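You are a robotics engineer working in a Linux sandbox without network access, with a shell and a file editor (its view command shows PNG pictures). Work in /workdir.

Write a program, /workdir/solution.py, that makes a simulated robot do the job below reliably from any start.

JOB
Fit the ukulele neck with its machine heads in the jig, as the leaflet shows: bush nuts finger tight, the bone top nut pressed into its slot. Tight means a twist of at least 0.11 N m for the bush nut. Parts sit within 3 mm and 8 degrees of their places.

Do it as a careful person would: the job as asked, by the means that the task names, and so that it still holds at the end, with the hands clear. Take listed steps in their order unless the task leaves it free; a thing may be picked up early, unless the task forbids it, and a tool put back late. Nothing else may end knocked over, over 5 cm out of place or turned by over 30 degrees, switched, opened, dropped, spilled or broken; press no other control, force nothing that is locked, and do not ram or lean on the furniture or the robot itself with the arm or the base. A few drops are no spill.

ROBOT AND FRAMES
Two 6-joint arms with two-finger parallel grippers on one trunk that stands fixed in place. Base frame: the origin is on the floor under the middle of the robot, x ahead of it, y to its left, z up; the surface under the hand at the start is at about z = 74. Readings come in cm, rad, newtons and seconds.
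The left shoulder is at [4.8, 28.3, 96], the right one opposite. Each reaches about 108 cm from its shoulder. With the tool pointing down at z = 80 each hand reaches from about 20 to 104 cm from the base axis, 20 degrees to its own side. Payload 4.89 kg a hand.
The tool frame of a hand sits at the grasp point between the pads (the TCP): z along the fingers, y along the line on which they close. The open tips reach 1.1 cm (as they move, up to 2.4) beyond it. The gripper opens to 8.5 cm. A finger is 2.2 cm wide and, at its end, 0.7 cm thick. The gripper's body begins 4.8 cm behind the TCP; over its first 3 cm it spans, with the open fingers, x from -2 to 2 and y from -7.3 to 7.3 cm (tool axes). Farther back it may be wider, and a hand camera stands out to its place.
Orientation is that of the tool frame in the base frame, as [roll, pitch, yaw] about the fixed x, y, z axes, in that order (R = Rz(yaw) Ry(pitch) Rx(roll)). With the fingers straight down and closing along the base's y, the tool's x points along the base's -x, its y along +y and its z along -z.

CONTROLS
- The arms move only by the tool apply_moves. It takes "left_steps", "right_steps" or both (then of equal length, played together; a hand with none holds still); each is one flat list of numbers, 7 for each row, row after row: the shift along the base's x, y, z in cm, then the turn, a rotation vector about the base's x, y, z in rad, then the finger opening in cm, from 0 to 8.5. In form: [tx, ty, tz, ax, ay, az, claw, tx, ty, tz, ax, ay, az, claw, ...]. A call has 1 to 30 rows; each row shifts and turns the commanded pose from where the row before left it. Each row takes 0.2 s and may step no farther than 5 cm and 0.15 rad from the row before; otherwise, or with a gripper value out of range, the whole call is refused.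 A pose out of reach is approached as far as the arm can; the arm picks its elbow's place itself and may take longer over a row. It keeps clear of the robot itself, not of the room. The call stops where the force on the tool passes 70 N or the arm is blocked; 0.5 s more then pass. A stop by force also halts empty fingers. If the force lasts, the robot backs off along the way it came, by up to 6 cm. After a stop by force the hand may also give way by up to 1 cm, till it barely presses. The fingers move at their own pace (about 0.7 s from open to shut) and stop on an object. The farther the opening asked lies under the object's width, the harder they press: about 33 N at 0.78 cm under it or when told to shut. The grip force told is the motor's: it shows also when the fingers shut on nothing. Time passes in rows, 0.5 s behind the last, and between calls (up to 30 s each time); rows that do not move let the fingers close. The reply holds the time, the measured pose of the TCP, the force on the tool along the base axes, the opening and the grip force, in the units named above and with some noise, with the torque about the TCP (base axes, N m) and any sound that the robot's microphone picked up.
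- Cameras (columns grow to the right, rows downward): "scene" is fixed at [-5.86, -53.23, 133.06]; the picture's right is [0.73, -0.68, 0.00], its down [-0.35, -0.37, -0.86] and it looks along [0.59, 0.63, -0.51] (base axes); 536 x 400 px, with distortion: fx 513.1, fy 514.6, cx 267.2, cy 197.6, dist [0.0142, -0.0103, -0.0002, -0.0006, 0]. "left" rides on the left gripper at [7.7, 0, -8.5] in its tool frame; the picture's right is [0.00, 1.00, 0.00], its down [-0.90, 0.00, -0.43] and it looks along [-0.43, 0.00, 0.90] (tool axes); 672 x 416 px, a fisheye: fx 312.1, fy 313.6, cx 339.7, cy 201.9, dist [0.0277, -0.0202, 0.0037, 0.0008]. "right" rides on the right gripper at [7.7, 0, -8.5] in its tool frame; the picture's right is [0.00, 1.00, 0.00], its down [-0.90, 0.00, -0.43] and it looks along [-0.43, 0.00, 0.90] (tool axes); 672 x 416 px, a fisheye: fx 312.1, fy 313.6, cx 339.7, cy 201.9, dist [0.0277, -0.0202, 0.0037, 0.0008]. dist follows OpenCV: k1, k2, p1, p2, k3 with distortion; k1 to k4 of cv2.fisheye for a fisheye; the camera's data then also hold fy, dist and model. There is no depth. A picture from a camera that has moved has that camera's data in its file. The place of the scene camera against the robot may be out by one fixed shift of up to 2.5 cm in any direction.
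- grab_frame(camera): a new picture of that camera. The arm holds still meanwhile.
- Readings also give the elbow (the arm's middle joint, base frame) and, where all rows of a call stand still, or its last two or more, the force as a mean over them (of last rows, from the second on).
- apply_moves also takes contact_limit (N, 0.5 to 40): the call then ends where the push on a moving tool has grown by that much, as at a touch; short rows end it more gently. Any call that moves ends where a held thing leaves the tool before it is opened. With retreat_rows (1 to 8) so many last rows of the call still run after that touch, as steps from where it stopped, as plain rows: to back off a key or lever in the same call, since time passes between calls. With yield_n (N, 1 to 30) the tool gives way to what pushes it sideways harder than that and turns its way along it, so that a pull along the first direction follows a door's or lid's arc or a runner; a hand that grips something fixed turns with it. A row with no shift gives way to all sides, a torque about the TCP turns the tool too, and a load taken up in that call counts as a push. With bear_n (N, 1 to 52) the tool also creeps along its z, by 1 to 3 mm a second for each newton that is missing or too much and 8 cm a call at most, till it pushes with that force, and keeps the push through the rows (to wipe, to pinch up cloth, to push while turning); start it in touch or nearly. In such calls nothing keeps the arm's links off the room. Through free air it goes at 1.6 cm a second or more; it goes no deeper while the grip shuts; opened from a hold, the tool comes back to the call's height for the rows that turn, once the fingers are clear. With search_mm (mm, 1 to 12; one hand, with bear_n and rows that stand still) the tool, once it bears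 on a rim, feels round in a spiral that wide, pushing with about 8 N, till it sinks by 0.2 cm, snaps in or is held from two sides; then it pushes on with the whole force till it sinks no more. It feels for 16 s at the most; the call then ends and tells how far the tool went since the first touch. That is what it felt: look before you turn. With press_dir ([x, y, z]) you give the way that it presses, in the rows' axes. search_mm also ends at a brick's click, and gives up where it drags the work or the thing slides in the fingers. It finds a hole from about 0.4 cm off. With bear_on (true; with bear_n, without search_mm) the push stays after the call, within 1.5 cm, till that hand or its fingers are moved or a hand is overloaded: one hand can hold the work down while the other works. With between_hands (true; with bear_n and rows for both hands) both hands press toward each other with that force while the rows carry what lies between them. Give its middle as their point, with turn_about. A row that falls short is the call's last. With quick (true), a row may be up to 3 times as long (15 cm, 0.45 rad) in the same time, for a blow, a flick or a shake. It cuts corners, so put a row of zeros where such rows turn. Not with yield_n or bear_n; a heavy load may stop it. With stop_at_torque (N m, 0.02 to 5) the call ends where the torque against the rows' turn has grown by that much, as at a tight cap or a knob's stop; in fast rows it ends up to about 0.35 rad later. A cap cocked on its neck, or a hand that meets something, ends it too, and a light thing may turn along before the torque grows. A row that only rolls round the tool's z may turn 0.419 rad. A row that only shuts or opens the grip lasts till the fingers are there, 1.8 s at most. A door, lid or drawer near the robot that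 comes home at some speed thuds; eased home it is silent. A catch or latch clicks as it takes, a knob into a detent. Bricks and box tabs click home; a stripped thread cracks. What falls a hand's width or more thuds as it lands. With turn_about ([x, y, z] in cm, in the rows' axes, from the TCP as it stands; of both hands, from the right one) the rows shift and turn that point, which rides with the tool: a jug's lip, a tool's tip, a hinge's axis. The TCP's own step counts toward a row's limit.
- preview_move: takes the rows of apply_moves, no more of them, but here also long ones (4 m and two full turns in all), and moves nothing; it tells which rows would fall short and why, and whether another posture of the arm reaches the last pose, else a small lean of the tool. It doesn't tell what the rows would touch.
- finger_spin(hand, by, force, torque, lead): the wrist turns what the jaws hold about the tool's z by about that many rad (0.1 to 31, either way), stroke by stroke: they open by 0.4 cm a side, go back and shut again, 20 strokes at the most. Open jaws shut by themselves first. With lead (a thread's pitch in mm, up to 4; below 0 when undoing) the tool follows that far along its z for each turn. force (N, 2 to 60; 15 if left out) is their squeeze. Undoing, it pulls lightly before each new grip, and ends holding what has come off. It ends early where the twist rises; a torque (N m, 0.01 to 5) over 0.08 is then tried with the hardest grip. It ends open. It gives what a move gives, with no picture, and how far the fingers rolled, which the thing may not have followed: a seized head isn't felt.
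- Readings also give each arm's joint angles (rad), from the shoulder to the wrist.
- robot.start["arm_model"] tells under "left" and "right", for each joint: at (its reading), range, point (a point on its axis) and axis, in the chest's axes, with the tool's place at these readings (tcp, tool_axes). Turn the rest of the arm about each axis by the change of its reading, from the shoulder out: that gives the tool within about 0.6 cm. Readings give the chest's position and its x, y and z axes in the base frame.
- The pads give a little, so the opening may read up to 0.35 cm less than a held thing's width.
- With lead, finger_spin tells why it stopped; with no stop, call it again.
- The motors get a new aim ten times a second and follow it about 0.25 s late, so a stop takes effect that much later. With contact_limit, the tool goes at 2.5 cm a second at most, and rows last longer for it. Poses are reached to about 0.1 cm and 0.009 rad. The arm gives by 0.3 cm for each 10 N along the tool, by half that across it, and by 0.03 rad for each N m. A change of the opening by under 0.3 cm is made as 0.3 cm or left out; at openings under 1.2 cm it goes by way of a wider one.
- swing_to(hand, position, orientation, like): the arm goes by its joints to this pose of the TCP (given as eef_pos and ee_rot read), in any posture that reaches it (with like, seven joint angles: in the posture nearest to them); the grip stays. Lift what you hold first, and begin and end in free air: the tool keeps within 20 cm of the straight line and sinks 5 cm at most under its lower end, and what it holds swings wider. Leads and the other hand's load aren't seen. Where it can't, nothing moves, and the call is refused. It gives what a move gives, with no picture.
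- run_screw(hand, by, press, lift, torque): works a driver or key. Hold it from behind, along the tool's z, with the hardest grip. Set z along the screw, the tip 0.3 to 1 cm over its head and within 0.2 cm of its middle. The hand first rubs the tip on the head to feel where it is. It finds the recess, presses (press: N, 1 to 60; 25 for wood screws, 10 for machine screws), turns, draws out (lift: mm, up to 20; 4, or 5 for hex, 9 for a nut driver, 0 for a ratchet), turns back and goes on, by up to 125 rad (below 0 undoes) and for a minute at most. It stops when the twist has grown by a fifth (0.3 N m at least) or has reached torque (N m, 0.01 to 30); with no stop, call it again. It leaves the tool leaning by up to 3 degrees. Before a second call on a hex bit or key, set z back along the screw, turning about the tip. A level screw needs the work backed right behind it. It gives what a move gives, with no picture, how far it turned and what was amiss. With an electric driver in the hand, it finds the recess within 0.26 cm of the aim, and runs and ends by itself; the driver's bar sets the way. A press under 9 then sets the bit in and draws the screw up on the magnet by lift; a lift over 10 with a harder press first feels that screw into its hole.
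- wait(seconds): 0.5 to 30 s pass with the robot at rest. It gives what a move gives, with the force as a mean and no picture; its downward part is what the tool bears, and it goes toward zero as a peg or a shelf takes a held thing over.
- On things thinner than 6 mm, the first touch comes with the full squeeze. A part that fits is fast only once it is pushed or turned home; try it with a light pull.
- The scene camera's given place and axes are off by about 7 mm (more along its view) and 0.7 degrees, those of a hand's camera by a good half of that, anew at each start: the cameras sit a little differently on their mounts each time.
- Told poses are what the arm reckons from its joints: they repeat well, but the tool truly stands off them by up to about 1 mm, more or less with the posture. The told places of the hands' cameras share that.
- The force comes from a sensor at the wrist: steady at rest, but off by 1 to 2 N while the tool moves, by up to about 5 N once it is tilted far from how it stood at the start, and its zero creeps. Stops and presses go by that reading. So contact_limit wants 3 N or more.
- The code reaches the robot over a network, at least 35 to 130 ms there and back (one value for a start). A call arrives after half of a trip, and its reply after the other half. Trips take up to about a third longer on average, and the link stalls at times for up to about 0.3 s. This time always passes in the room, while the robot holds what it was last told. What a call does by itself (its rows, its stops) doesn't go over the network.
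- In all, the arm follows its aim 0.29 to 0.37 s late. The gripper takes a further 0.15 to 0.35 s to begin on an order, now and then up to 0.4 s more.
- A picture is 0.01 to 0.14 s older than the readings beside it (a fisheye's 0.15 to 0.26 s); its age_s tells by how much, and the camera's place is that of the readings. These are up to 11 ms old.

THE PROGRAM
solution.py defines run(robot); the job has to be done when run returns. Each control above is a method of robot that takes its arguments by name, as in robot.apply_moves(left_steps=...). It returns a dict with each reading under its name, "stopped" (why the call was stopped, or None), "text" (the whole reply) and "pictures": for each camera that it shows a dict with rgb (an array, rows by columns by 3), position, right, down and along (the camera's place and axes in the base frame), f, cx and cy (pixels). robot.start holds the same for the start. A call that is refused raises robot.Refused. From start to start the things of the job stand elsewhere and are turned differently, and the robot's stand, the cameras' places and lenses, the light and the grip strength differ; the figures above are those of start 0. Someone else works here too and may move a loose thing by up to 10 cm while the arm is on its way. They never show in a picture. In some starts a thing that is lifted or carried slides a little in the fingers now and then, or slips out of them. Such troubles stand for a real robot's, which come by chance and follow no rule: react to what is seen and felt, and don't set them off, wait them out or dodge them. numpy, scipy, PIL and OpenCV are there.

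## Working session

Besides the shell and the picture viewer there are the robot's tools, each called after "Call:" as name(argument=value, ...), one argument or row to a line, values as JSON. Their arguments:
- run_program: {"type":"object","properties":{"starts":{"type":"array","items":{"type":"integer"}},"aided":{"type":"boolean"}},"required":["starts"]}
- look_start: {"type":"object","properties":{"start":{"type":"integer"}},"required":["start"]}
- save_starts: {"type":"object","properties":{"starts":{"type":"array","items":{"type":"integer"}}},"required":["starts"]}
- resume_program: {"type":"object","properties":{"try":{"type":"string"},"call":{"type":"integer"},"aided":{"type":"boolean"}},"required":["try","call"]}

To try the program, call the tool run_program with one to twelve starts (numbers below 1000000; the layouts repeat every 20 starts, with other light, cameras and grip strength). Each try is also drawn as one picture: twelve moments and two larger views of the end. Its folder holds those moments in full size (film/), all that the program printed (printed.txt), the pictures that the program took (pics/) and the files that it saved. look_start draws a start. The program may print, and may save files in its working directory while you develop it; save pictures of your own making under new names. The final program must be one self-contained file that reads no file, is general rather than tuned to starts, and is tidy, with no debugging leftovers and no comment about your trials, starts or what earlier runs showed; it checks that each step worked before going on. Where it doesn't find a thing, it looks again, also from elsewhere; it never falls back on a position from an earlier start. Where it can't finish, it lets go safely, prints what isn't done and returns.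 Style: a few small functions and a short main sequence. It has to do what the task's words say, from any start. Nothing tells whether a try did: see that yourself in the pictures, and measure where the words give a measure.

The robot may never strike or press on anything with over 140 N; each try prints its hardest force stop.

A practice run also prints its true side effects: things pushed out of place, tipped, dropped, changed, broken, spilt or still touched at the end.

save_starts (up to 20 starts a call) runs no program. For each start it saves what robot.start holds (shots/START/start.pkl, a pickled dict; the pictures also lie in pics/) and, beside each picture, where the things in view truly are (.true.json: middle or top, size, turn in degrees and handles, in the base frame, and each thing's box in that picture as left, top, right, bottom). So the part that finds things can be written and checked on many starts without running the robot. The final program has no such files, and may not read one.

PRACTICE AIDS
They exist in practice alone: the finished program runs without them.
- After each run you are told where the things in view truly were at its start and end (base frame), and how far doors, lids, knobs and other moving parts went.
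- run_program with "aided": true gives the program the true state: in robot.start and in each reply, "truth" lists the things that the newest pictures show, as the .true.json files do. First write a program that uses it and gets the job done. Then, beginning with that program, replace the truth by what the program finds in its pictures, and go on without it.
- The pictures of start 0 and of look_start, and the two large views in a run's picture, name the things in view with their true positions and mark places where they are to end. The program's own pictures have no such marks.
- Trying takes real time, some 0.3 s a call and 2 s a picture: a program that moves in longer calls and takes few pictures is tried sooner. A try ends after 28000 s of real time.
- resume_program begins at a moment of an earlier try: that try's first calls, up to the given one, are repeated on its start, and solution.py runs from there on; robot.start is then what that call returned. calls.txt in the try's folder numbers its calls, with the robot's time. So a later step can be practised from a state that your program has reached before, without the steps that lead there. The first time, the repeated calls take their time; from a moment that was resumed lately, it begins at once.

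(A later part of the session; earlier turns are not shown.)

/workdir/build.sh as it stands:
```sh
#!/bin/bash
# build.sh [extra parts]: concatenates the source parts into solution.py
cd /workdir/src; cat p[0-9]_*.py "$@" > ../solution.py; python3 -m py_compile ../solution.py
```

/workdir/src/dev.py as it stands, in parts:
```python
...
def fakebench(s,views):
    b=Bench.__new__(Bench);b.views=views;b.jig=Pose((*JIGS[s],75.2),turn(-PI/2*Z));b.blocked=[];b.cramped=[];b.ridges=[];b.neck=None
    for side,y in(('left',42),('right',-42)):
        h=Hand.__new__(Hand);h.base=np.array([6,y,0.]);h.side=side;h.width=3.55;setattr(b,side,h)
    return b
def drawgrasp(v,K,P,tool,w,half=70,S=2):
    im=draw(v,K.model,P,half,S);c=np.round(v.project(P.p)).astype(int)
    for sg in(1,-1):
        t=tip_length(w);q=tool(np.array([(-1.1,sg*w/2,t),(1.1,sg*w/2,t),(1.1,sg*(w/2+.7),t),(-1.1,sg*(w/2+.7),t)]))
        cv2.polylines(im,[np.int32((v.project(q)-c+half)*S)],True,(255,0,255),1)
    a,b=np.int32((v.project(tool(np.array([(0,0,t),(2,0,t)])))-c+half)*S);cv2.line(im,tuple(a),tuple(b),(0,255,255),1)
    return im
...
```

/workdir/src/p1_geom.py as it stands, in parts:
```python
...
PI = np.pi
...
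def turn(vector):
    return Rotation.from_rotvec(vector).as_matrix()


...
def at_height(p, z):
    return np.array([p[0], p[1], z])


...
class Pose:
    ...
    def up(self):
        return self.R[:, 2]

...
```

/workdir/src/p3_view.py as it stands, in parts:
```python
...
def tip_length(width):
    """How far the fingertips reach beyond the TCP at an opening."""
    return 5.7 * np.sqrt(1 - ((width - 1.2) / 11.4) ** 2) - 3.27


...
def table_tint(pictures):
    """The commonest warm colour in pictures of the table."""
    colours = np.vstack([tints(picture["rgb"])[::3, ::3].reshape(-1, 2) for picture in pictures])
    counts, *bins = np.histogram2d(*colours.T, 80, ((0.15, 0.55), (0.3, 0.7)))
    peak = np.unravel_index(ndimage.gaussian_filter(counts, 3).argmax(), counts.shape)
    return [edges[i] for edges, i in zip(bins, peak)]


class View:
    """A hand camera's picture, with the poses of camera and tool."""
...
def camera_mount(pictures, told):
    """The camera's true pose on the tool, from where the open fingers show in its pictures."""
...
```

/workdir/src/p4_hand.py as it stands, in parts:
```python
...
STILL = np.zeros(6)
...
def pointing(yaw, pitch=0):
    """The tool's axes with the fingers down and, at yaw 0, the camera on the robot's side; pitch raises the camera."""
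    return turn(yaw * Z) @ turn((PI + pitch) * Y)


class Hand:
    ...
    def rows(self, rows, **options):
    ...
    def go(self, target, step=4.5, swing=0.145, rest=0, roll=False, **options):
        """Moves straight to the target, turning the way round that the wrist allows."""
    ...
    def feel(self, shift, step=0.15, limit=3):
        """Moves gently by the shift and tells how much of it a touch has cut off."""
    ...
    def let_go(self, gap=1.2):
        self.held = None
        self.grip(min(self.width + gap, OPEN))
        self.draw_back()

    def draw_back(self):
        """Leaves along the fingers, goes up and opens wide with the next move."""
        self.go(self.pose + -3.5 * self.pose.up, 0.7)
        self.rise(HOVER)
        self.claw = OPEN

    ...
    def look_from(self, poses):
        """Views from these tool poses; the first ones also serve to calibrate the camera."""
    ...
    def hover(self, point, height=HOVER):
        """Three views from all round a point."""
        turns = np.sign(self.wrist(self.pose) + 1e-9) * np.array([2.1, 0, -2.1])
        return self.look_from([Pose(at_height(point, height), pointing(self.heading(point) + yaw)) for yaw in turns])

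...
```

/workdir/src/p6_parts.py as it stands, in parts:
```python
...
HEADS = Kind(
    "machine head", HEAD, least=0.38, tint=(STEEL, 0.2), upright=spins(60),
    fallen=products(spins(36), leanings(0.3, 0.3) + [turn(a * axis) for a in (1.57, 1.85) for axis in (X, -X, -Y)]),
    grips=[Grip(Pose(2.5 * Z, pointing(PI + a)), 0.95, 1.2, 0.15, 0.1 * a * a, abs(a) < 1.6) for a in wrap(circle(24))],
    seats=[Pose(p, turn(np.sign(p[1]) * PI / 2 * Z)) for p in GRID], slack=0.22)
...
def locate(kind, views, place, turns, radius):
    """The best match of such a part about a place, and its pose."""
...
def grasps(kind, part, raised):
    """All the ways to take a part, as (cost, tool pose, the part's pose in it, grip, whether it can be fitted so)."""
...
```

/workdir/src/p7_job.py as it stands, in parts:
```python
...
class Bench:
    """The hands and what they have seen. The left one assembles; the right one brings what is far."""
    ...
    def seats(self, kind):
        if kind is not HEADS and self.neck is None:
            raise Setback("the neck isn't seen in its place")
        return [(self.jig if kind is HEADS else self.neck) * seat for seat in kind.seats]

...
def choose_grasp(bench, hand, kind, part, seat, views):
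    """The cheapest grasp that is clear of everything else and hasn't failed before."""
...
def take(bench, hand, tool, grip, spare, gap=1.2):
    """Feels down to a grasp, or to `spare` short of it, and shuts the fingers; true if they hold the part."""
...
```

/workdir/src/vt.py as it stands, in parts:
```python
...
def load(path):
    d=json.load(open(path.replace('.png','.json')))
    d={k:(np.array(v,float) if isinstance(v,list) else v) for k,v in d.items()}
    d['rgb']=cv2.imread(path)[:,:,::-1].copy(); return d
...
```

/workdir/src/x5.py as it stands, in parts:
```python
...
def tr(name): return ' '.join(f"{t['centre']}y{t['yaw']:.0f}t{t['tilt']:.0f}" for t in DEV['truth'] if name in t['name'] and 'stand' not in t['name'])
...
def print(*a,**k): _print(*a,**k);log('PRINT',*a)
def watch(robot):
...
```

```bash
cd /workdir && cat > src/t18.py <<'E'
import cv2,numpy as np
d='/workdir/runs/057_start262/pics/'
ids=[291,341,393,446,496,548,600,651,703,755,804,854,903,954,1005,1056,1107,1157]
ims=[]
for i in ids:
    im=cv2.imread(d+f'{i:03d}_left.png')[130:340,220:460]
    im=cv2.resize(im,None,fx=1.1,fy=1.1,interpolation=cv2.INTER_CUBIC);cv2.putText(im,str(i),(3,15),0,.5,(0,255,255),1);ims.append(im)
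cv2.imwrite('/workdir/v/h262.png',np.vstack([np.hstack(ims[i:i+6]) for i in range(0,18,6)]))
E
python3 src/t18.py; sed -n 304,332p runs/057_start262/calls.txt | tr '\n' ';'; echo; sed -n 353,380p runs/057_start262/calls.txt | tr '\n' ';'
```

```text
304 525.6 s grab_frame;305 534.4 s apply_moves;306 537.1 s apply_moves;307 538.5 s apply_moves;308 540.0 s apply_moves;309 543.0 s apply_moves;310 544.5 s apply_moves;311 545.4 s apply_moves;312 545.8 s apply_moves;313 547.8 s apply_moves;314 550.3 s apply_moves;315 552.8 s apply_moves;316 555.0 s apply_moves;317 555.1 s grab_frame;318 557.0 s apply_moves;319 557.1 s grab_frame;320 559.1 s apply_moves;321 559.2 s grab_frame;322 561.4 s apply_moves;323 561.5 s grab_frame;324 563.4 s apply_moves;325 563.5 s grab_frame;326 565.5 s apply_moves;327 565.6 s grab_frame;328 567.0 s apply_moves;329 569.7 s apply_moves;330 572.0 s apply_moves;331 572.2 s grab_frame;332 574.3 s apply_moves;
353 632.6 s grab_frame;354 640.7 s apply_moves;355 643.5 s apply_moves;356 644.8 s apply_moves;357 646.3 s apply_moves;358 649.1 s apply_moves;359 650.6 s apply_moves;360 651.5 s apply_moves;361 653.1 s apply_moves;362 655.2 s apply_moves;363 657.0 s apply_moves;364 659.3 s apply_moves;365 661.8 s apply_moves;366 663.8 s apply_moves;367 663.9 s grab_frame;368 665.8 s apply_moves;369 665.9 s grab_frame;370 667.9 s apply_moves;371 668.0 s grab_frame;372 670.1 s apply_moves;373 670.2 s grab_frame;374 672.2 s apply_moves;375 672.3 s grab_frame;376 674.2 s apply_moves;377 674.4 s grab_frame;378 675.8 s apply_moves;379 678.3 s apply_moves;380 680.0 s apply_moves;
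```

View /workdir/v/h262.png

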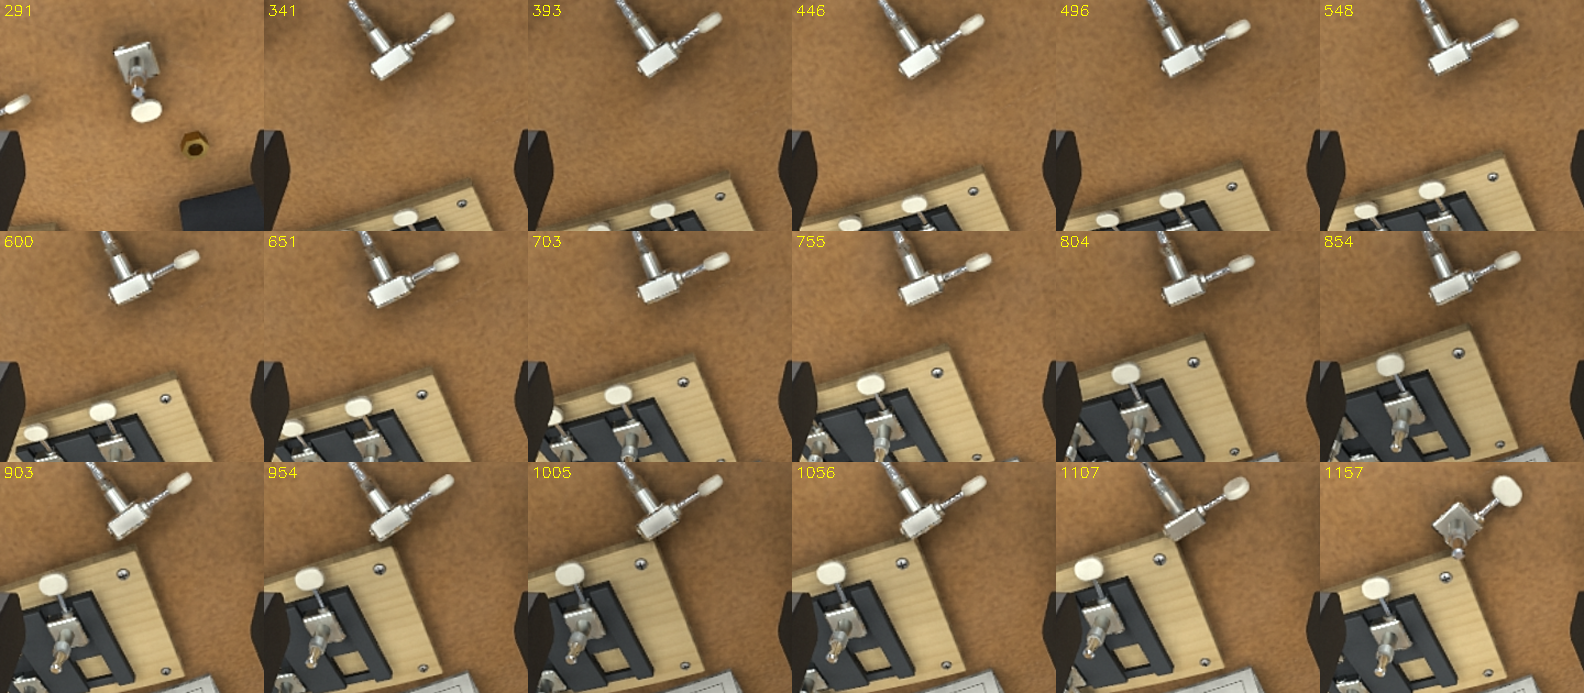

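```bash
cd /workdir && sed -n 70,100p src/p2_models.py; cat src/p1_geom.py | sed -n 1,96p; grep -n "def tip_length" -A4 src/p*; grep -n "def camera_mount" -A25 src/p3_view.py; grep -n "class View" -A25 src/p3_view.py
```

```text
def walls(corners, height_x, height_y):
    """The outline of upright walls; those that face along x and along y differ in height."""
    points = [at_height(c, 0) for c in corners]
    return np.vstack([line(a + h * Z, b + h * Z, Z if h else -Z, unit(np.cross(b - a, Z)), 0.2, AS_OUTLINE)
                      for a, b in zip(points, points[1:] + points[:1])
                      for h in (0, height_x if a[0] == b[0] else height_y)])


# Jig and neck: x runs toward the heel from the middle of the four pockets or holes.
GRID = [np.array([x, y, 0]) for x, y in box(2.6, 2.1)]
JIG = np.vstack([walls(box(1.145, 1.14, x, y)[::-1], 0.7, 0.33) for x, y, _ in GRID]
                + [walls(box(4.98, 3.98), 0.7, 0.55)])
HEADSTOCK = [(5.99, 2.09), (4.41, 3.5), (-4.55, 3.5), (-5.95, 0), (-4.55, -3.5), (4.41, -3.5), (5.99, -2.09)]
NECK = np.vstack([line((*a, 0), (*b, 0), gap=0.25) for a, b in zip(HEADSTOCK, HEADSTOCK[1:])]
                 + [face(ring(0.495, 20, x, y), 0) for x, y, _ in GRID]
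                 + [face(box(0.445, 1.76, 5.49), 0.6, 0.25)]
                 + [face([(6.6, -1.8), (35.6, -2.3), (35.6, 2.3), (6.6, 1.8)], 0.94, 0.3)]
                 + [face(ring(0.257, 12, x), 0.94) for x in (16.5, 20.14, 24.86, 27.58, 31.11)])
# Machine head: x runs along the key from the middle of its underside.
HEAD = np.vstack([moved(mirror_block(np.array((0.98, 0.98, 0.46))), Pose(0.54 * Z)),
                  prism(ring(0.47), 1.2, 2.9, rims=()), prism(ring(0.28), 3.2, 4.45, rims=(1,)),
                  moved(prism(ring(0.133, 20, -0.66, -0.49), 1.3, 2.6, rims=()), Pose(R=turn(PI / 2 * Y))),
                  moved(pillow(np.array((0.65, 0.6, 0.365)), 0.335), Pose((3.285, -0.49, 0.68)))])
NUT = np.vstack([prism(ring(0.927, 6), -0.44, 0.44), face(ring(0.495), 0.44), face(ring(0.495), -0.44, side=-1)])
WASHER = np.vstack([prism(ring(0.95, 32), -0.1, 0.1, rims=(1,)), face(ring(0.52), 0.1),
                    face(ring(0.95, 32), -0.1, side=-1), face(ring(0.52), -0.1, side=-1)])
BONE = prism(box(0.29, 1.79), -0.55, 0.55)


"""Fits machine heads, neck, washers, bush nuts and bone nut together in the headstock jig.

Lengths are in cm, angles in rad. Each part is known by an edge model, which is fitted to
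pictures of the hand cameras; each camera is first calibrated on its own fingers.
"""
from dataclasses import dataclass
from functools import cached_property, partial
from itertools import chain, product

import cv2
import numpy as np
from scipy import ndimage
from scipy.spatial.transform import Rotation

X, Y, Z = np.eye(3)
PI = np.pi


# ---------------------------------------------------------------- geometry

def turn(vector):
    return Rotation.from_rotvec(vector).as_matrix()


def turn_of(matrix):
    return Rotation.from_matrix(matrix).as_rotvec()


def norm(v):
    return np.linalg.norm(v, axis=-1)


def unit(v):
    return v / (norm(v)[..., None] + 1e-12)


def wrap(angle, period=2 * PI):
    return (angle + period / 2) % period - period / 2


def bearing(v):
    return np.arctan2(v[1], v[0])


def between(a, b):
    """The angle between two unit vectors."""
    return np.arccos(np.clip(a @ b, -1, 1))


def righting(direction):
    """The shortest turn that makes a direction point up."""
    return turn(unit(np.cross(direction, Z)) * between(direction, Z))


def at_height(p, z):
    return np.array([p[0], p[1], z])


def span(half, step):
    return np.arange(-round(half / step), round(half / step) + 1) * step


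def circle(count):
    return np.arange(count) * 2 * PI / count


class Pose:
    def __init__(self, p=(0, 0, 0), R=np.eye(3)):
        self.p, self.R = np.array(p, float), np.array(R, float)

    def __call__(self, points):
        return np.asarray(points) @ self.R.T + self.p

    def __mul__(self, other):
        return Pose(self(other.p), self.R @ other.R)

    def __add__(self, shift):
        return Pose(self.p + shift, self.R)

    @property
    def inverse(self):
        return Pose(-self.p @ self.R, self.R.T)

    @property
    def up(self):
        return self.R[:, 2]

    @property
    def yaw(self):
        return bearing(self.R[:, 0])

    @property
    def tilt(self):
        return between(self.up, Z)


src/p3_view.py:6:def tip_length(width):
src/p3_view.py-7-    """How far the fingertips reach beyond the TCP at an opening."""
src/p3_view.py-8-    return 5.7 * np.sqrt(1 - ((width - 1.2) / 11.4) ** 2) - 3.27
src/p3_view.py-9-
src/p3_view.py-10-
196:def camera_mount(pictures, told):
197-    """The camera's true pose on the tool, from where the open fingers show in its pictures."""
198-    view = View(dict(pictures[0], rgb=np.median([p["rgb"] for p in pictures], 0)), told)
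199-    guesses = [Pose(p) for p in shifts(1.2, 0.3, span(1.2, 0.3))]
200-    _, fingers = search(FINGERS, [view], guesses, shifts(0.14, 0.07), (1, 1, 1, 0.02, 0.02, 0.02), 12)
201-    return fit(FINGERS, fingers, [view], (1, 1, 1, 0.1, 0.1, 0.1), (2, 2, 2)).inverse * told
202-
203-
34:class View:
35-    """A hand camera's picture, with the poses of camera and tool."""
36-
37-    def __init__(self, picture, camera, tool=None, width=None, balance=0):
38-        self.rgb, self.camera, self.tool, self.width, self.balance = picture["rgb"], camera, tool, width, balance
39-        self.focal = np.array([picture["f"], picture["fy"]])
40-        self.centre = np.array([picture["cx"], picture["cy"]])
41-        self.lens = [*picture["dist"][::-1], 1]
42-        self.size = np.array(self.rgb.shape[1::-1])
43-        lab = cv2.cvtColor(self.rgb.astype(np.float32) / 255, cv2.COLOR_RGB2Lab)
44-        self.image = cv2.GaussianBlur(lab * np.float32([1, 1.3, 1.3]), (0, 0), 0.7)
45-
46-    def project(self, points):
47-        q = (points - self.camera.p) @ self.camera.R
48-        radius = norm(q[..., :2]) + 1e-9
49-        angle = np.arctan2(radius, q[..., 2])
50-        return self.centre + self.focal * q[..., :2] * (angle * np.polyval(self.lens, angle ** 2) / radius)[..., None]
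51-
52-    def sample(self, pixels, image=None):
53-        pixels = pixels.astype(np.float32)
54-        return cv2.remap(self.image if image is None else image, pixels[..., 0], pixels[..., 1], cv2.INTER_CUBIC)
55-
56-    def lightness(self, points):
57-        return self.sample(self.project(points[None]))[0, :, 0]
58-
59-    def sees(self, points):
```

```bash
cd /workdir && ls src/*.py | tr '\n' ' '; echo; cat src/x9.py | head -40; cat src/x14.py; cat lg.sh; cat ins.py | head -30
```

```text
src/cal1.py src/cal2.py src/cal3.py src/cal4.py src/cal5.py src/collect.py src/dev.py src/p1_geom.py src/p2_models.py src/p3_view.py src/p4_hand.py src/p5_find.py src/p6_parts.py src/p7_job.py src/p8_neck.py src/t1.py src/t10.py src/t11.py src/t12.py src/t13.py src/t14.py src/t15.py src/t16.py src/t17.py src/t18.py src/t2.py src/t3.py src/t4.py src/t5.py src/t6.py src/t7.py src/t8.py src/t9.py src/v1.py src/vt.py src/x0.py src/x1.py src/x10.py src/x11.py src/x12.py src/x13.py src/x14.py src/x2.py src/x3.py src/x4.py src/x5.py src/x6.py src/x7.py src/x8.py src/x9.py 

# ---- dev: drop parts on purpose, to practise taking them up again
TODO={HEADS:[.7,.4]}
_check=check_hold
_bench=Bench.__init__
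def _b(self,robot): _bench(self,robot);DEV['bench']=self
Bench.__init__=_b
def check_hold(hand,kind):
    if TODO.get(kind):
        pitch=TODO[kind].pop();spot=DEV['bench'].free_spot(hand,0)
        hand.travel(Pose(at_height(spot.p,HOVER+1.5),pointing(spot.yaw+2*pitch-1,pitch)))
        hand.grip(OPEN);hand.rows([STILL]*3);log('DROPPED ON PURPOSE',kind,spot);raise Setback('dropped on purpose')
    return _check(hand,kind)

# ---- dev: stand the bone up and lay it down again and again
_choose=choose_grasp;_rp=release_pitch;_grips=BONES.grips
def choose_grasp(bench,hand,kind,part,seat,views):
    DEV['topple']=False
    log('BONE',part,'truth',tr('bone'))
    up=part.tilt<.5 and hand is bench.left
    BONES.grips=[g for g in _grips if g.width>3] if up else _grips
    r=_choose(bench,hand,kind,part,seat,views);DEV['topple']=up
    return (*r[:3],False)
def release_pitch(held): return (1.0,0) if DEV.get('topple') else _rp(held)
def practise(bench):
    DEV['n']=DEV.get('n',0)+1
    bring(bench,BONES,bench.jig*NECK_SEAT*BONES.seats[0],[])
    return DEV['n']>=9
STEPS=(('practise',practise,11),)
#!/bin/bash
# lg.sh RUN [from] [to]: short log
awk -v a=${2:-0} -v b=${3:-99999} '{n=substr($1,2)+0; if(n>=a&&n<=b) print}' runs/$1*/log.txt | sed -E 's/array\(|\)//g; s/ +/ /g; s/\[ /[/g; s/ \]/]/g' | cut -c1-${W:-200}
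import sys,glob,re
for d in sorted(glob.glob(f'runs/{sys.argv[1]}_*')):
    out=[];kind='';n=0;on=False
    for l in open(d+'/log.txt'):
        m=re.search(r'locate (machine|washer|bush|bone)',l)
        if m: kind={'machine':'H','washer':'W','bush':'N','bone':'B'}[m[1]]
        if 'check_hold ->' in l:
            n=-1
            if 'False' in l: out.append(kind+'slid')
        if 'feel left' in l: n+=1
        if 'insert ->' in l: out.append(f"{kind}{n}{'' if 'True' in l else '!'}")
        if 'left the tool' in l and '!!' in l: out.append(kind+'drop')
        if 'take -> False' in l: out.append(kind+'miss')
        if 'lower_neck' in l: out.append('NECK'+('' if 'True' in l else '!'))
        if 'press ->' in l: out.append('P'+('' if 'True' in l else '!'))
    print(d[-3:],' '.join(out))
```

```bash
cd /workdir/src && cat > t19.py <<'E'
from dev import *
import json
def jsonviews(run):
    d=glob.glob(f'/workdir/runs/{run}*')[0]+'/pics/'
    def pic(name):
        p=json.load(open(d+name+'.json'));p['rgb']=cv2.imread(d+name+'.png')[:,:,::-1].copy()
        p['told']=Pose(p['position'],Rotation.from_matrix(np.array([p['right'],p['down'],p['along']]).T).as_matrix());return p
    return d,pic
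d,pic=jsonviews('057_start262')
names=sorted((os.path.basename(f)[:-4] for f in glob.glob(d+'*_left.png')),key=lambda n:int(n.split('_')[0]))
first=pic('000_left')
nom=Pose((7.7,0,-8.5),Rotation.from_matrix(np.array([[0,1,0],[-.9,0,-.43],[-.43,0,.9]]).T).as_matrix())
# the start's tool points straight down
t0=first['told']*nom.inverse;print(t0,t0.R)
told=Pose(t0.p,pointing(0)).inverse*first['told']
sv=[pic(n) for n in names[1:7]]
mount=camera_mount(sv+[first],told);bal=table_tint(sv)
def V(*ids):
    out=[]
    for i in ids:
        p=pic(f'{i:03d}_left');tool=p['told']*told.inverse;out.append(View(p,tool*mount,tool,8.5,bal))
    return out
if __name__=='__main__':
  for ids,place in (((339,341,343),(48,22.2,75)),((494,496,498),(50.2,22.8,75)),((802,804,806),(55.5,23.2,75)),((1105,1107,1109),(58.3,24.1,75))):
    views=V(*ids);q,part=locate(HEADS,views,np.array(place,float),HEADS.upright+HEADS.fallen,1.8)
    print(q,part,part.R[2])
    b=fakebench(2,views)
    tool,held,grip,fits=choose_grasp(b,b.left,HEADS,part,b.jig*HEADS.seats[3],views)
    print(' tool',tool,'tool z',tool.up,'held',held,held.R.round(2).tolist(),grip.cost,fits,'bush in tool',held(2.5*Z)-tip_length(.95)*Z, 'tip z',tool(tip_length(.95)*Z)[2])
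    cv2.imwrite(f'/workdir/v/g{ids[0]}.png',np.hstack([drawgrasp(v,HEADS,part,tool,.95,70,3) for v in views]))
  cv2.imwrite('/workdir/v/g.png',np.vstack([cv2.imread(f'/workdir/v/g{i}.png') for i in (339,494,802)]))
E
cp vt.py /tmp/vt_src.py 2>/dev/null; time python3 t19.py
```

```text
<[ 66.65  27.78 104.5 ] yaw -180.0 tilt 179.9> [[-1.    -0.001 -0.001]
 [-0.001  1.    -0.   ]
 [ 0.001 -0.    -1.   ]]
0.5749927886073286 <[47.95 22.19 75.48] yaw 101.0 tilt 106.2> [ 0.008 -0.96  -0.279]
 tool <[44.68 21.54 76.74] yaw -169.2 tilt 154.2> tool z [ 0.426  0.09  -0.9  ] held <[-2.47 -0.    2.58] yaw 90.0 tilt 99.6> [[-0.0, 0.17, 0.99], [1.0, -0.0, -0.0], [0.0, 0.99, -0.17]] 0.24674011002723395 False bush in tool [-0.    -0.    -0.263] tip z 74.5485394456398
0.6151868036085906 <[50.16 22.62 75.55] yaw 95.8 tilt 107.6> [ 0.002 -0.953 -0.302]
 tool <[46.87 22.28 76.69] yaw -174.2 tilt 154.2> tool z [ 0.433  0.045 -0.9  ] held <[-2.47  0.    2.46] yaw 90.0 tilt 98.2> [[0.0, 0.14, 0.99], [1.0, -0.0, 0.0], [0.0, 0.99, -0.14]] 0.24674011002723395 False bush in tool [-0.     0.    -0.321] tip z 74.5030482709644
0.613073331463963 <[55.41 23.07 75.54] yaw 92.4 tilt 106.3> [-0.001 -0.96  -0.28 ]
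 tool <[52.08 22.93 76.78] yaw -177.6 tilt 154.2> tool z [ 0.435  0.017 -0.9  ] held <[-2.47  0.    2.57] yaw 90.0 tilt 99.5> [[0.0, 0.17, 0.99], [1.0, -0.0, 0.0], [0.0, 0.99, -0.17]] 0.24674011002723395 False bush in tool [-0.     0.    -0.276] tip z 74.58937832137383
0.5595385592565981 <[58.23 24.05 75.3 ] yaw 103.0 tilt 93.4> [-0.009 -0.998 -0.059]
 tool <[54.92 23.3  77.01] yaw -166.7 tilt 154.2> tool z [ 0.426  0.09  -0.9  ] held <[-2.31  0.    3.02] yaw 90.0 tilt 112.4> [[0.0, 0.38, 0.92], [1.0, -0.0, -0.0], [0.0, 0.92, -0.38]] 0.24674011002723395 False bush in tool [ 0.    -0.    -0.363] tip z 74.82542275888397
real	0m13.161s
user	0m13.035s
sys	0m0.112s
```

View /workdir/v/g.png

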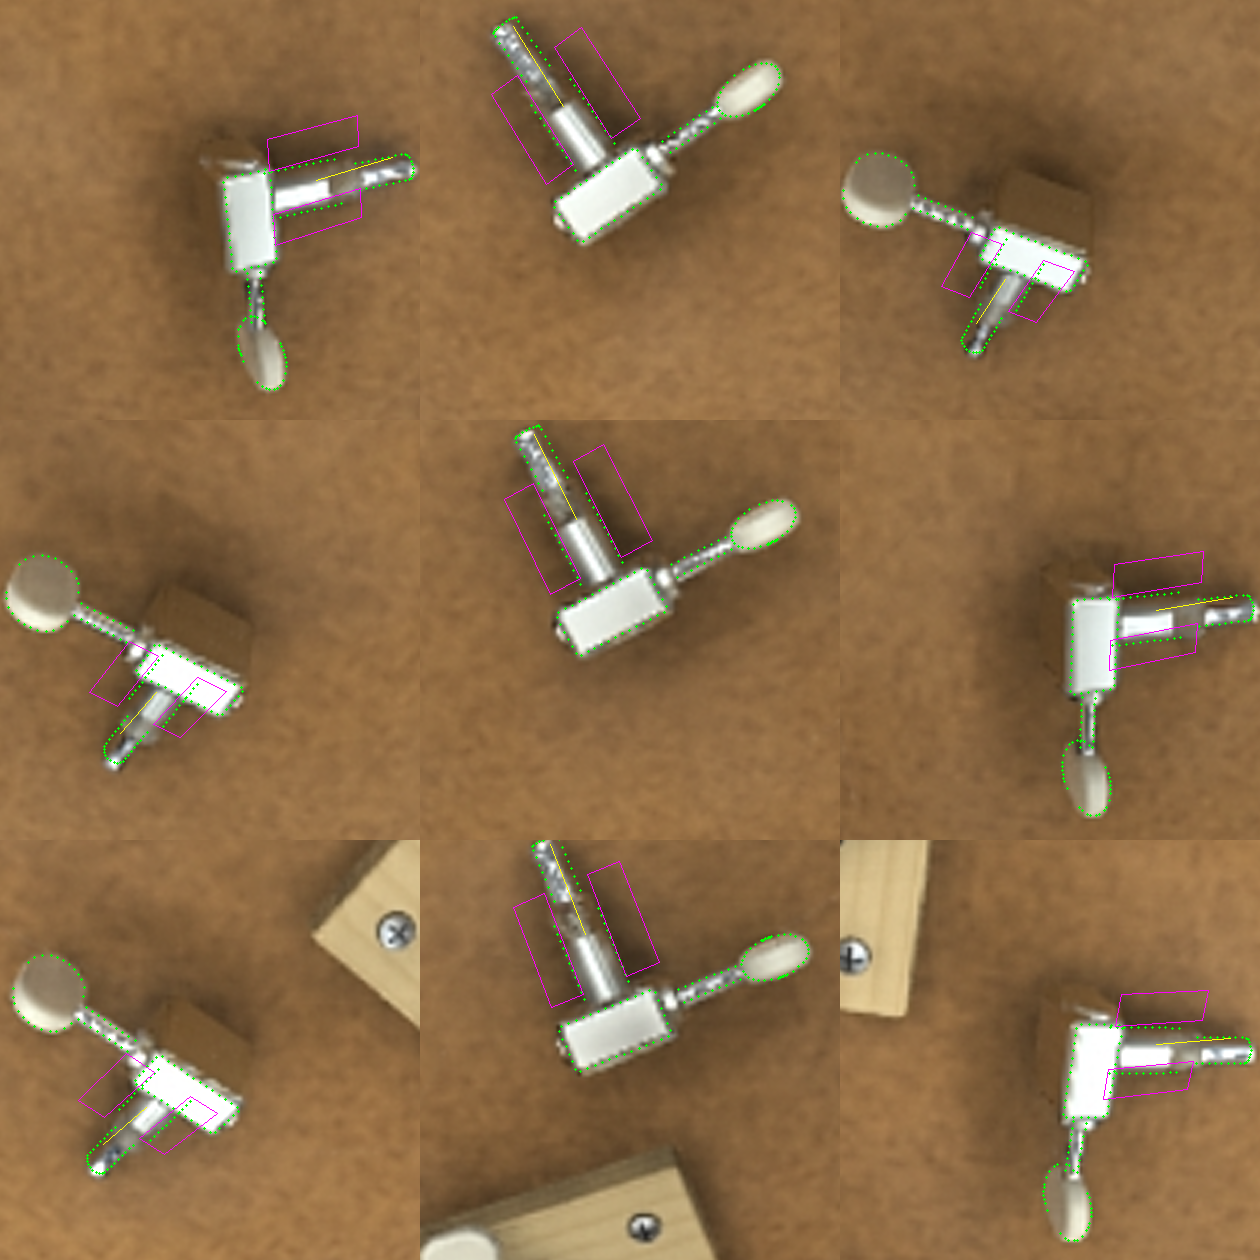

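```bash
cd /workdir && for f in runs/0[45]*/log.txt; do awk -v f=$f '/locate machine/{l=$0} /choose_grasp/{ if(l!="") {match(l,/t[0-9.]+>\]$/); t=substr(l,RSTART+1,RLENGTH-3)+0; if(t>60){print f, substr(l,index(l,"->")); print "   ",substr($0,1,220); n=14} ; l=""} } n>0&&/take ->|!!|set_down|weigh/{print "      ",substr($0,1,150)} n>0{n--}' $f; done | cut -c1-220 | head -150
```

```text
runs/043_start161/log.txt -> [0.56,<[52.43 12.29 75.19] y110.6 t93.7>]
    [251 495s] choose_grasp -> [<[49.25 11.1  76.9 ] y-159.3 t154.2>,<[-2.32 -0.    3.01] y90.0 t112.0>,grip0.95,False]
       [256 509s] take -> True
       [264 529s] set_down  left machine head -> None
runs/043_start161/log.txt -> [0.45,<[44.77 27.59 75.38] y140.0 t103.8>]
    [312 598s] choose_grasp -> [<[42.16 29.78 76.8 ] y140.0 t154.2>,<[-2.45  0.    2.76] y-180.0 t102.0>,grip0.95,False]
       [315 608s] take -> False
runs/043_start161/log.txt -> [0.45,<[44.93 27.69 75.39] y138.6 t103.9>]
    [328 626s] choose_grasp -> [<[42.84 29.47 76.81] y139.8 t154.2>,<[-1.85  0.    2.46] y180.0 t101.9>,grip0.95,False]
       [331 636s] take -> False
runs/043_start161/log.txt -> [0.43,<[45.29 27.62 75.48] y137.2 t106.7>]
    [343 653s] choose_grasp -> [<[42.7  30.04 76.69] y136.9 t154.2>,<[-2.67  0.    2.63] y180.0 t99.1>,grip0.95,False]
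       [346 663s] take -> False
runs/043_start161/log.txt -> [0.45,<[45.42 27.91 75.41] y136.8 t103.9>]
    [359 681s] choose_grasp -> [<[42.89 30.19 76.83] y138.2 t154.2>,<[-2.45  0.    2.76] y180.0 t101.9>,grip0.95,False]
       [362 691s] take -> False
runs/043_start161/log.txt -> [0.46,<[45.61 27.99 75.43] y136.7 t103.8>]
    [375 709s] choose_grasp -> [<[43.77 29.7  76.85] y137.2 t154.2>,<[-1.65  0.    2.37] y180.0 t102.0>,grip0.95,False]
       [378 719s] take -> False
runs/043_start161/log.txt -> [0.44,<[45.91 28.18 75.39] y137.4 t103.7>]
    [390 736s] choose_grasp -> [<[43.42 30.5  76.82] y136.9 t154.2>,<[-2.45  0.    2.76] y-180.0 t102.0>,grip0.95,False]
       [393 746s] take -> False
runs/043_start161/log.txt -> [0.43,<[46.13 28.23 75.38] y134.8 t103.9>]
    [406 764s] choose_grasp -> [<[43.75 30.65 76.79] y134.4 t154.2>,<[-2.45  0.    2.75] y-180.0 t101.9>,grip0.95,False]
       [409 774s] take -> False
runs/043_start161/log.txt -> [0.45,<[46.48 28.35 75.39] y135.4 t103.8>]
    [422 792s] choose_grasp -> [<[44.09 30.77 76.81] y134.5 t154.2>,<[-2.45  0.    2.76] y180.0 t102.0>,grip0.95,False]
       [427 806s] take -> True
       [428 807s]    !! apply_moves stopped in row 3 (left hand): the held thing left the tool; the commanded pose is now the measured one []
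       [428 807s] set_down  left machine head RAISED Setback('stopped in row 3 (left hand): the held thing left the tool; the commanded pose is now the measu
runs/043_start161/log.txt -> [0.44,<[46.92 27.71 75.07] y-40.9 t87.8>]
    [469 889s] choose_grasp -> [<[45.21 30.24 77.09] y138.1 t159.2>,<[-2.4   0.    2.77] y-136.9 t106.7>,grip0.95,False]
       [474 903s] take -> True
       [481 920s] set_down  left machine head -> None
runs/043_start172/log.txt -> [0.54,<[53.36 24.17 75.17] y27.2 t92.6>]
    [231 455s] choose_grasp -> [<[51.82 27.18 76.89] y117.2 t154.2>,<[-2.3   0.    3.02] y90.0 t113.2>,grip0.95,False]
       [236 471s] take -> True
       [243 489s] set_down  left machine head -> None
runs/043_start172/log.txt -> [0.49,<[58.07 27.27 75.11] y-29.3 t88.8>]
    [286 553s] choose_grasp -> [<[55.3  29.11 76.88] y146.5 t154.2>,<[-2.23 -0.    3.04] y-180.0 t117.0>,grip0.95,False]
       [291 567s] take -> True
       [298 585s] set_down  left machine head -> None
runs/043_start173/log.txt -> [0.51,<[64.77 35.7  75.46] y5.9 t107.3>]
    [235 466s] choose_grasp -> [<[65.06 32.37 76.69] y-82.9 t154.1>,<[-2.47  0.    2.55] y-90.0 t98.5>,grip0.95,False]
       [240 483s] take -> True
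       [248 505s] set_down  left machine head -> None
runs/043_start174/log.txt -> [0.53,<[54.25 28.09 75.42] y36.2 t104.6>]
    [264 515s] choose_grasp -> [<[52.26 30.83 76.79] y126.5 t154.2>,<[-2.45  0.    2.71] y90.0 t101.2>,grip0.95,False]
       [270 532s] take -> True
       [271 533s]    !! apply_moves stopped in row 3 (left hand): the held thing left the tool; the commanded pose is now the measured one []
       [271 533s] set_down  left machine head RAISED Setback('stopped in row 3 (left hand): the held thing left the tool; the commanded pose is now the measu
runs/043_start174/log.txt -> [0.52,<[55.69 26.71 75.17] y46.9 t91.1>]
    [312 618s] choose_grasp -> [<[53.54 28.72 76.88] y136.9 t165.7>,<[-2.43 -0.    2.38] y90.0 t103.3>,grip0.95,False]
       [317 632s] take -> True
       [324 650s] set_down  left machine head -> None
runs/048_start189/log.txt -> [0.57,<[51.38 33.49 75.44] y30.2 t104.8>]
    [314 683s] choose_grasp -> [<[49.67 36.4  76.8 ] y120.0 t154.2>,<[-2.45  0.    2.69] y90.0 t101.0>,grip0.95,False]
       [319 701s] take -> True
       [326 720s] set_down  left machine head -> None
runs/050_start219/log.txt -> [0.56,<[54.38 -0.4  75.25] y133.0 t91.6>]
    [199 394s] choose_grasp -> [<[52.54 -2.88 77.24] y-140.4 t159.3>,<[-2.44 -0.    2.75] y86.6 t102.7>,grip0.95,False]
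       [204 410s] take -> True
       [213 433s] set_down  left machine head -> None
runs/052_start234/log.txt -> [0.56,<[61.58 23.64 75.05] y-76.5 t89.7>]
    [297 535s] choose_grasp -> [<[64.83 24.44 76.82] y13.2 t154.2>,<[-2.25 -0.    3.05] y90.0 t116.1>,grip0.95,False]
       [301 545s]    weigh 0.7 0.8 -0.38
       [303 550s] take -> True
       [305 553s]    weigh 2.0 2.08 0.8
       [312 570s] set_down  left machine head -> None
runs/055_start258/log.txt -> [0.59,<[51.29 26.65 75.35] y73.0 t105.1>]
    [401 652s] choose_grasp -> [<[48.05 27.61 76.7 ] y162.5 t154.2>,<[-2.46  0.    2.68] y90.0 t100.6>,grip0.95,False]
       [405 663s]    weigh 1.3 1.2 -0.47
       [407 667s] take -> True
       [409 669s]    weigh 2.0 2.09 1.2
       [416 687s] set_down  left machine head -> None
```

```bash
cd /workdir; grep -l "arm_model\|robot.start" src/x*.py; for f in x11 x12 x13; do echo "== $f"; head -30 src/$f.py; done; sed -n 39,62p runs/057_start262/calls.txt | tr '\n' ';'; ls runs | grep -v _start | head; ls runs | grep -i resum
```

```text
src/x1.py
src/x10.py
src/x13.py
src/x4.py
src/x6.py
== x11
FROM,UPTO,JIGAT=6,7,(73.95,9.55)
_grasps=grasps
def grasps(kind,part): return [g for g in _grasps(kind,part) if g[1].tilt<2.7]
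def practise(bench):
    bench.inspect();h=bench.left
    h.rows([STILL]*4);_print([k for k in h.reply if 'force' in k],[l for l in h.reply['text'].splitlines() if 'force' in l])
    for kind in (NUTS,NUTS,NUTS,BONES,BONES):
        try: bring(bench,kind,bench.seats(kind)[0],[])
        except Setback as e: print(e);recover(bench);bench.survey()
    return True
STEPS=STEPS[:6]+(('practise',practise,1),)
== x12

# ---- dev: measure the twist of finished nuts
def measure(bench):
    h=bench.left;V=bench.inspect()
    for seat,way in zip(bench.seats(NUTS)[:2],(1,-1)):
        nut=seated(NUTS,V,seat)
        tool=h.handiest(Pose(seat.p+(tip_length(1.6)-.08)*Z,pointing(nut.yaw+a)) for a in circle(6))
        h.claw=2.7;h.travel(Pose(at_height(seat.p,HOVER),tool.R));h.settle(tool+2.6*Z,.07);h.feel(-2.6*Z,.3);h.settle(tool)
        def tq():
            r=[]
            for _ in range(3): h.rows([STILL]*2);r.append(h.reply['left_torque'][2])
            return np.mean(r)
        t0=tq();y0=h.pose.yaw;h.grip(0);out=[f"grip {tq()-t0:.3f}"]
        for k in range(9):
            h.rows([np.r_[0,0,0,0,0,-way*.03]]);out.append(f"{np.degrees(wrap(h.pose.yaw-y0)):.0f}:{tq()-t0:.3f}")
        log('TWIST','tighten' if way>0 else 'loosen',*out);h.let_go(1)
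    return True
STEPS=STEPS+(('measure',measure,1),)
== x13

def devhand(robot,side='left',claw=0.0):
    h=Hand.__new__(Hand);h.robot=robot;h.side=side;h.claw=claw;h.base=np.array([6,42. if side=='left' else -42,0]);h.held=None;h.sounds=''
    h.note(robot.apply_moves(**{side+'_steps':[0,0,0,0,0,0,claw]*2}));return h
def truth(robot,p):
    T=robot.grab_frame(camera='left')['truth'];out=[]
    for n in('bush nut','washer','machine','ukulele neck'):
        c=[t for t in T if n in t['name'] and 'stand' not in t['name']]
        if c:
            t=min(c,key=lambda t:norm(np.array(t['centre'][:2])-p[:2]));out.append(f"{n[:4]} {t['centre']} y{t['yaw']:.0f}")
    return ' | '.join(out)

def run(robot):
    import time;t0=time.time()
    h=devhand(robot,'left',robot.start['left_grip_width']);p=h.pose.p
    h.spin(18,0.17);print(truth(robot,p))
    h.claw=2.7
    def tq():
        r=[h.reply['left_torque'][2]]
        for n in (2,8): h.rows([STILL]*n);r.append(h.reply['left_torque'][2])
        return np.round(r,2)
    def show(tag,look=True): print(tag,f"{np.degrees(h.pose.yaw):.1f}",tq(),h.width,truth(robot,p) if look else '')
    def roll(deg,n=1): h.rows([np.r_[0,0,0,0,0,np.radians(deg)/n]]*n)
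    roll(120-7,14);show('back, 7 deg ahead')
    h.grip(0);show('shut')
    h.grip(2.7);roll(7);h.grip(0);show('shut aligned')
    for k in range(4): roll(-5,3);show('step')
    h.grip(2.7);roll(4);h.grip(0);show('regrip')
    for k in range(2): roll(-1.7);show('step')
    h.grip(2.7);roll(1);h.grip(0);show('regrip')
39 79.5 s grab_frame;40 85.0 s apply_moves;41 87.3 s apply_moves;42 88.7 s apply_moves;43 89.8 s apply_moves;44 91.3 s apply_moves;45 94.2 s apply_moves;46 96.0 s apply_moves;47 96.9 s apply_moves;48 98.4 s apply_moves;49 100.4 s apply_moves;50 103.0 s apply_moves;51 105.7 s apply_moves;52 108.4 s apply_moves;53 108.5 s grab_frame;54 110.5 s apply_moves;55 110.6 s grab_frame;56 112.5 s apply_moves;57 112.6 s grab_frame;58 114.8 s apply_moves;59 114.9 s grab_frame;60 116.8 s apply_moves;61 116.9 s grab_frame;62 118.9 s apply_moves;
```

```bash
cd /workdir && cat src/x10.py; python3 - <<'E'
import pickle,glob
f=sorted(glob.glob('/workdir/shots/*/start.pkl'))[0];s=pickle.load(open(f,'rb'));print(s['arm_model']['left']['point'][0],s['arm_model']['right']['point'][0])
E
```

```text
# ---- dev: go on from the middle of an earlier try
_run2=run
def run(robot):
    global STEPS
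    r=robot.apply_moves(left_steps=[0,0,0,0,0,0,8.5]*5,right_steps=[0,0,0,0,0,0,8.5]*5)
    pics={s:robot.grab_frame(camera=s)['pictures'][s] for s in('left','right')}
    robot.start=dict(r,pictures=pics,arm_model={s:dict(point=[(6,y,0)]) for s,y in(('left',42),('right',-42))})
    def first(bench): bench.inspect();bench.stale=True;return True
    STEPS=(('first',first,1),)+STEPS[FROM:UPTO]
    _run2(robot)
_bench2=Bench.__init__
def _b2(self,robot): _bench2(self,robot);self.jig=Pose((*JIGAT,75.2),turn(-PI/2*Z)) if JIGAT else None
Bench.__init__=_b2
[6.0, 42.0, 0.0] [6.0, -42.0, 0.0]
```

```bash
cd /workdir && cat > src/x15.py <<'E'

# ---- dev: compare grasps on a lying head
VARIANTS=[(-.25,0),(-.12,0),(-.25,-.2),(-.45,-.4),(-.25,0),(-.25,.2),(-.45,0)]
_run3=run
def run(robot):
    r=robot.apply_moves(left_steps=[0,0,0,0,0,0,8.5]*5,right_steps=[0,0,0,0,0,0,8.5]*5)
    pics={s:robot.grab_frame(camera=s)['pictures'][s] for s in('left','right')}
    robot.start=dict(r,pictures=pics,arm_model={s:dict(point=[(6,y,0)]) for s,y in(('left',42),('right',-42))})
    watch(robot)
    b=Bench(robot);h=b.left;b.jig=Pose((64,14.6,75.2),turn(-PI/2*Z))
    b.views=h.look_from([Pose((x,y,94),pointing(0,.2)) for x,y in((48,42),(48,24),(48,6),(68,6),(68,24))])
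    place=np.array((48,22.2,75.));grip=HEADS.grips[0]
    for pitch,offset in VARIANTS:
        views=h.hover(place);q,part=locate(HEADS,views,place,HEADS.upright+HEADS.fallen,1.8);place=at_height(part.p,75)
        if part.tilt<1: print('upright',part);break
        def key(o):
            c,tool,held,g,f=o;lean=np.arctan2(tool.R[2,0],-tool.R[2,2])
            return 9*abs(lean-pitch)+9*abs(tool.R[2,1])+abs(held(2.5*Z)[0]+offset)+9*(held.up[0]<0)
        c,tool,held,grip,f=min(grasps(HEADS,part,False),key=key)
        print('variant',pitch,offset,'part',part,'tool',tool,'depth',round(tip_length(.95)-held(2.5*Z)[2],2),'x',round(held(2.5*Z)[0],2),'cost',round(c,2),tr('machine'))
        depth=tip_length(grip.width)-held(grip.pose.p)[2]
        if not take(b,h,tool,grip,max(.15,depth-grip.shallowest)): print('  miss');continue
        at=h.pose;print('  at',at,'w',h.width)
        try:
            h.go(at+.5*Z);h.go(at+6*Z,1.5);h.rows([STILL]*10);robot.grab_frame(camera='left')
            print('  lifted',h.holds,h.width,tr('machine'))
            h.go(at+1.5*Z,1);h.feel(-1.5*Z);h.let_go()
        except Setback as e:
            print('  LOST',e);h.claw=2.2;h.draw_back()
E
./build.sh x5.py x15.py
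```

```text
(no output)
```

Call:
resume_program(
  try="057_start262",
  call=51,
  aided=true,
)

```text
start 262: the program crashed; ended at 339 s after 131 calls; force stops 0; side effects: uke head0 is still touched; picture: runs/058_start262/film.png
truly, at the start (base frame, cm): ukulele neck middle [39.1, -2.4, 76.7], turned -86.0 degrees; machine head middle [50.0, 27.2, 76.3], turned 11.0 degrees; bush washer middle [53.3, -2.5, 75.7], turned -90.0 degrees; machine head middle [56.2, 25.4, 76.3], turned 176.0 degrees; bush washer middle [53.3, -6.7, 75.7], turned -90.0 degrees; machine head middle [49.4, 11.5, 76.3], turned 96.0 degrees; bush washer middle [53.3, -10.9, 75.7], turned -90.0 degrees; machine head middle [53.6, 5.9, 76.3], turned -102.0 degrees; bush washer middle [53.3, -15.1, 75.7], turned -90.0 degrees; bush nut middle [52.9, 34.9, 74.4], turned 61.0 degrees; bush nut middle [53.7, -20.4, 75.2], turned -16.0 degrees; bush nut middle [57.1, -6.3, 74.4], turned -19.0 degrees; bush nut middle [49.4, -23.8, 74.8], turned -179.0 degrees; bone top nut middle [43.9, -25.5, 74.5], turned -86.0 degrees; address label middle [58.8, 39.0, 81.5], turned -90.0 degrees; label feeder middle [63.1, 39.0, 77.7], turned -90.0 degrees
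truly, at the end (base frame, cm): ukulele neck middle [39.1, -2.4, 76.7], turned -86.0 degrees; machine head middle [46.6, 23.4, 75.0], turned -175.0 degrees; bush washer middle [53.3, -2.5, 75.7], turned -90.0 degrees; machine head middle [56.2, 25.4, 76.3], turned 176.0 degrees; bush washer middle [53.3, -6.7, 75.7], turned -90.0 degrees; machine head middle [49.4, 11.5, 76.3], turned 96.0 degrees; bush washer middle [53.3, -10.9, 75.7], turned -90.0 degrees; machine head middle [53.6, 5.9, 76.3], turned -102.0 degrees; bush washer middle [53.3, -15.1, 75.7], turned -90.0 degrees; bush nut middle [52.9, 34.9, 74.4], turned 61.0 degrees; bush nut middle [53.7, -20.4, 75.2], turned -16.0 degrees; bush nut middle [57.1, -6.3, 74.4], turned -19.0 degrees; bush nut middle [49.4, -23.8, 74.8], turned -179.0 degrees; bone top nut middle [43.9, -25.5, 74.5], turned -86.0 degrees; address label middle [58.8, 39.0, 81.5], turned -90.0 degrees; phaser pedal middle [55.0, -61.0, 78.3], turned -90.0 degrees
truly, parts that move: blue mailer right wall top turns from 90 (shut) to 0 (open) degrees: -0 at the start, -0 to -0 on the way, -0 at the end; blue mailer right inner wall turns from 90 (shut) to 0 (open) degrees: -0 at the start, -0 to -0 on the way, -0 at the end
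02t0
variant -0.25 -0.2 part <[48.02 22.07 75.44] y98.8 t105.9> tool <[45.36 21.66 76.68] y-171.3 t165.7> depth 0.5 x 0.2 cost 4.6 [45.6, 23.1, 75.0]y-170t104 [56.2, 25.4, 76.3]y176t0 [49.4, 11.5, 76.3]y96t0 [53.6, 5.9, 76.3]y-102t0
  at <[45.44 21.69 76.7 ] y-171.4 t165.7> w 0.97
  lifted True 0.97 [45.8, 23.2, 81.0]y-173t104 [56.2, 25.4, 76.3]y176t0 [49.4, 11.5, 76.3]y96t0 [53.6, 5.9, 76.3]y-102t0
variant -0.45 -0.4 part <[48.27 22.05 75.41] y97.3 t106.0> tool <[45.39 21.67 76.68] y-172.9 t154.2> depth 0.45 x 0.4 cost 2.87 [45.9, 23.2, 75.0]y-172t104 [56.2, 25.4, 76.3]y176t0 [49.4, 11.5, 76.3]y96t0 [53.6, 5.9, 76.3]y-102t0
  at <[45.43 21.6  76.73] y-172.5 t154.2> w 0.97
  lifted True 0.97 [46.2, 23.1, 81.3]y-175t90 [56.2, 25.4, 76.3]y176t0 [49.4, 11.5, 76.3]y96t0 [53.6, 5.9, 76.3]y-102t0
variant -0.25 0 part <[48.62 22.04 75.18] y96.1 t91.7> tool <[45.69 21.73 76.88] y-173.8 t165.7> depth 0.6 x 0.0 cost 0.52 [46.2, 23.2, 75.3]y167t90 [56.2, 25.4, 76.3]y176t0 [49.4, 11.5, 76.3]y96t0 [53.6, 5.9, 76.3]y-102t0
  at <[45.73 21.78 76.93] y-173.5 t165.6> w 0.97
  lifted True 0.97 [46.3, 23.2, 81.2]y123t90 [56.2, 25.4, 76.3]y176t0 [49.4, 11.5, 76.3]y96t0 [53.6, 5.9, 76.3]y-102t0
variant -0.25 0.2 part <[48.62 22.12 75.2 ] y94.4 t90.9> tool <[45.48 21.87 76.91] y-175.7 t165.7> depth 0.57 x -0.2 cost 0.49 [46.3, 23.3, 75.3]y166t90 [56.2, 25.4, 76.3]y176t0 [49.4, 11.5, 76.3]y96t0 [53.6, 5.9, 76.3]y-102t0
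Traceback (most recent call last):
  File "solution.py", line 1433, in run
    if not take(b,h,tool,grip,max(.15,depth-grip.shallowest)): print('  miss');continue
           ~~~~^^^^^^^^^^^^^^^^^^^^^^^^^^^^^^^^^^^^^^^^^^^^^^
  File "solution.py", line 1346, in g
    try: r=f(*a,**k)
           ~^^^^^^^^
  File "solution.py", line 982, in take
    hand.grip(grip.shut)
    ~~~~~~~~~^^^^^^^^^^^
  File "solution.py", line 1372, in _g
    _grip(self,claw)
    ~~~~~^^^^^^^^^^^
  File "solution.py", line 505, in grip
    self.rows([STILL] * 2)
    ~~~~~~~~~^^^^^^^^^^^^^
  File "solution.py", line 1382, in _r
    _rows(self,rows,**o)
    ~~~~~^^^^^^^^^^^^^^^
  File "solution.py", line 460, in rows
    raise Setback(self.reply["stopped"])
<run_path>.Setback: stopped in row 2 (left hand): the held thing left the tool; the commanded pose is now the measured one
```

```bash
cd /workdir && cp v/solution_057.py solution.py
```

```text
(no output)
```

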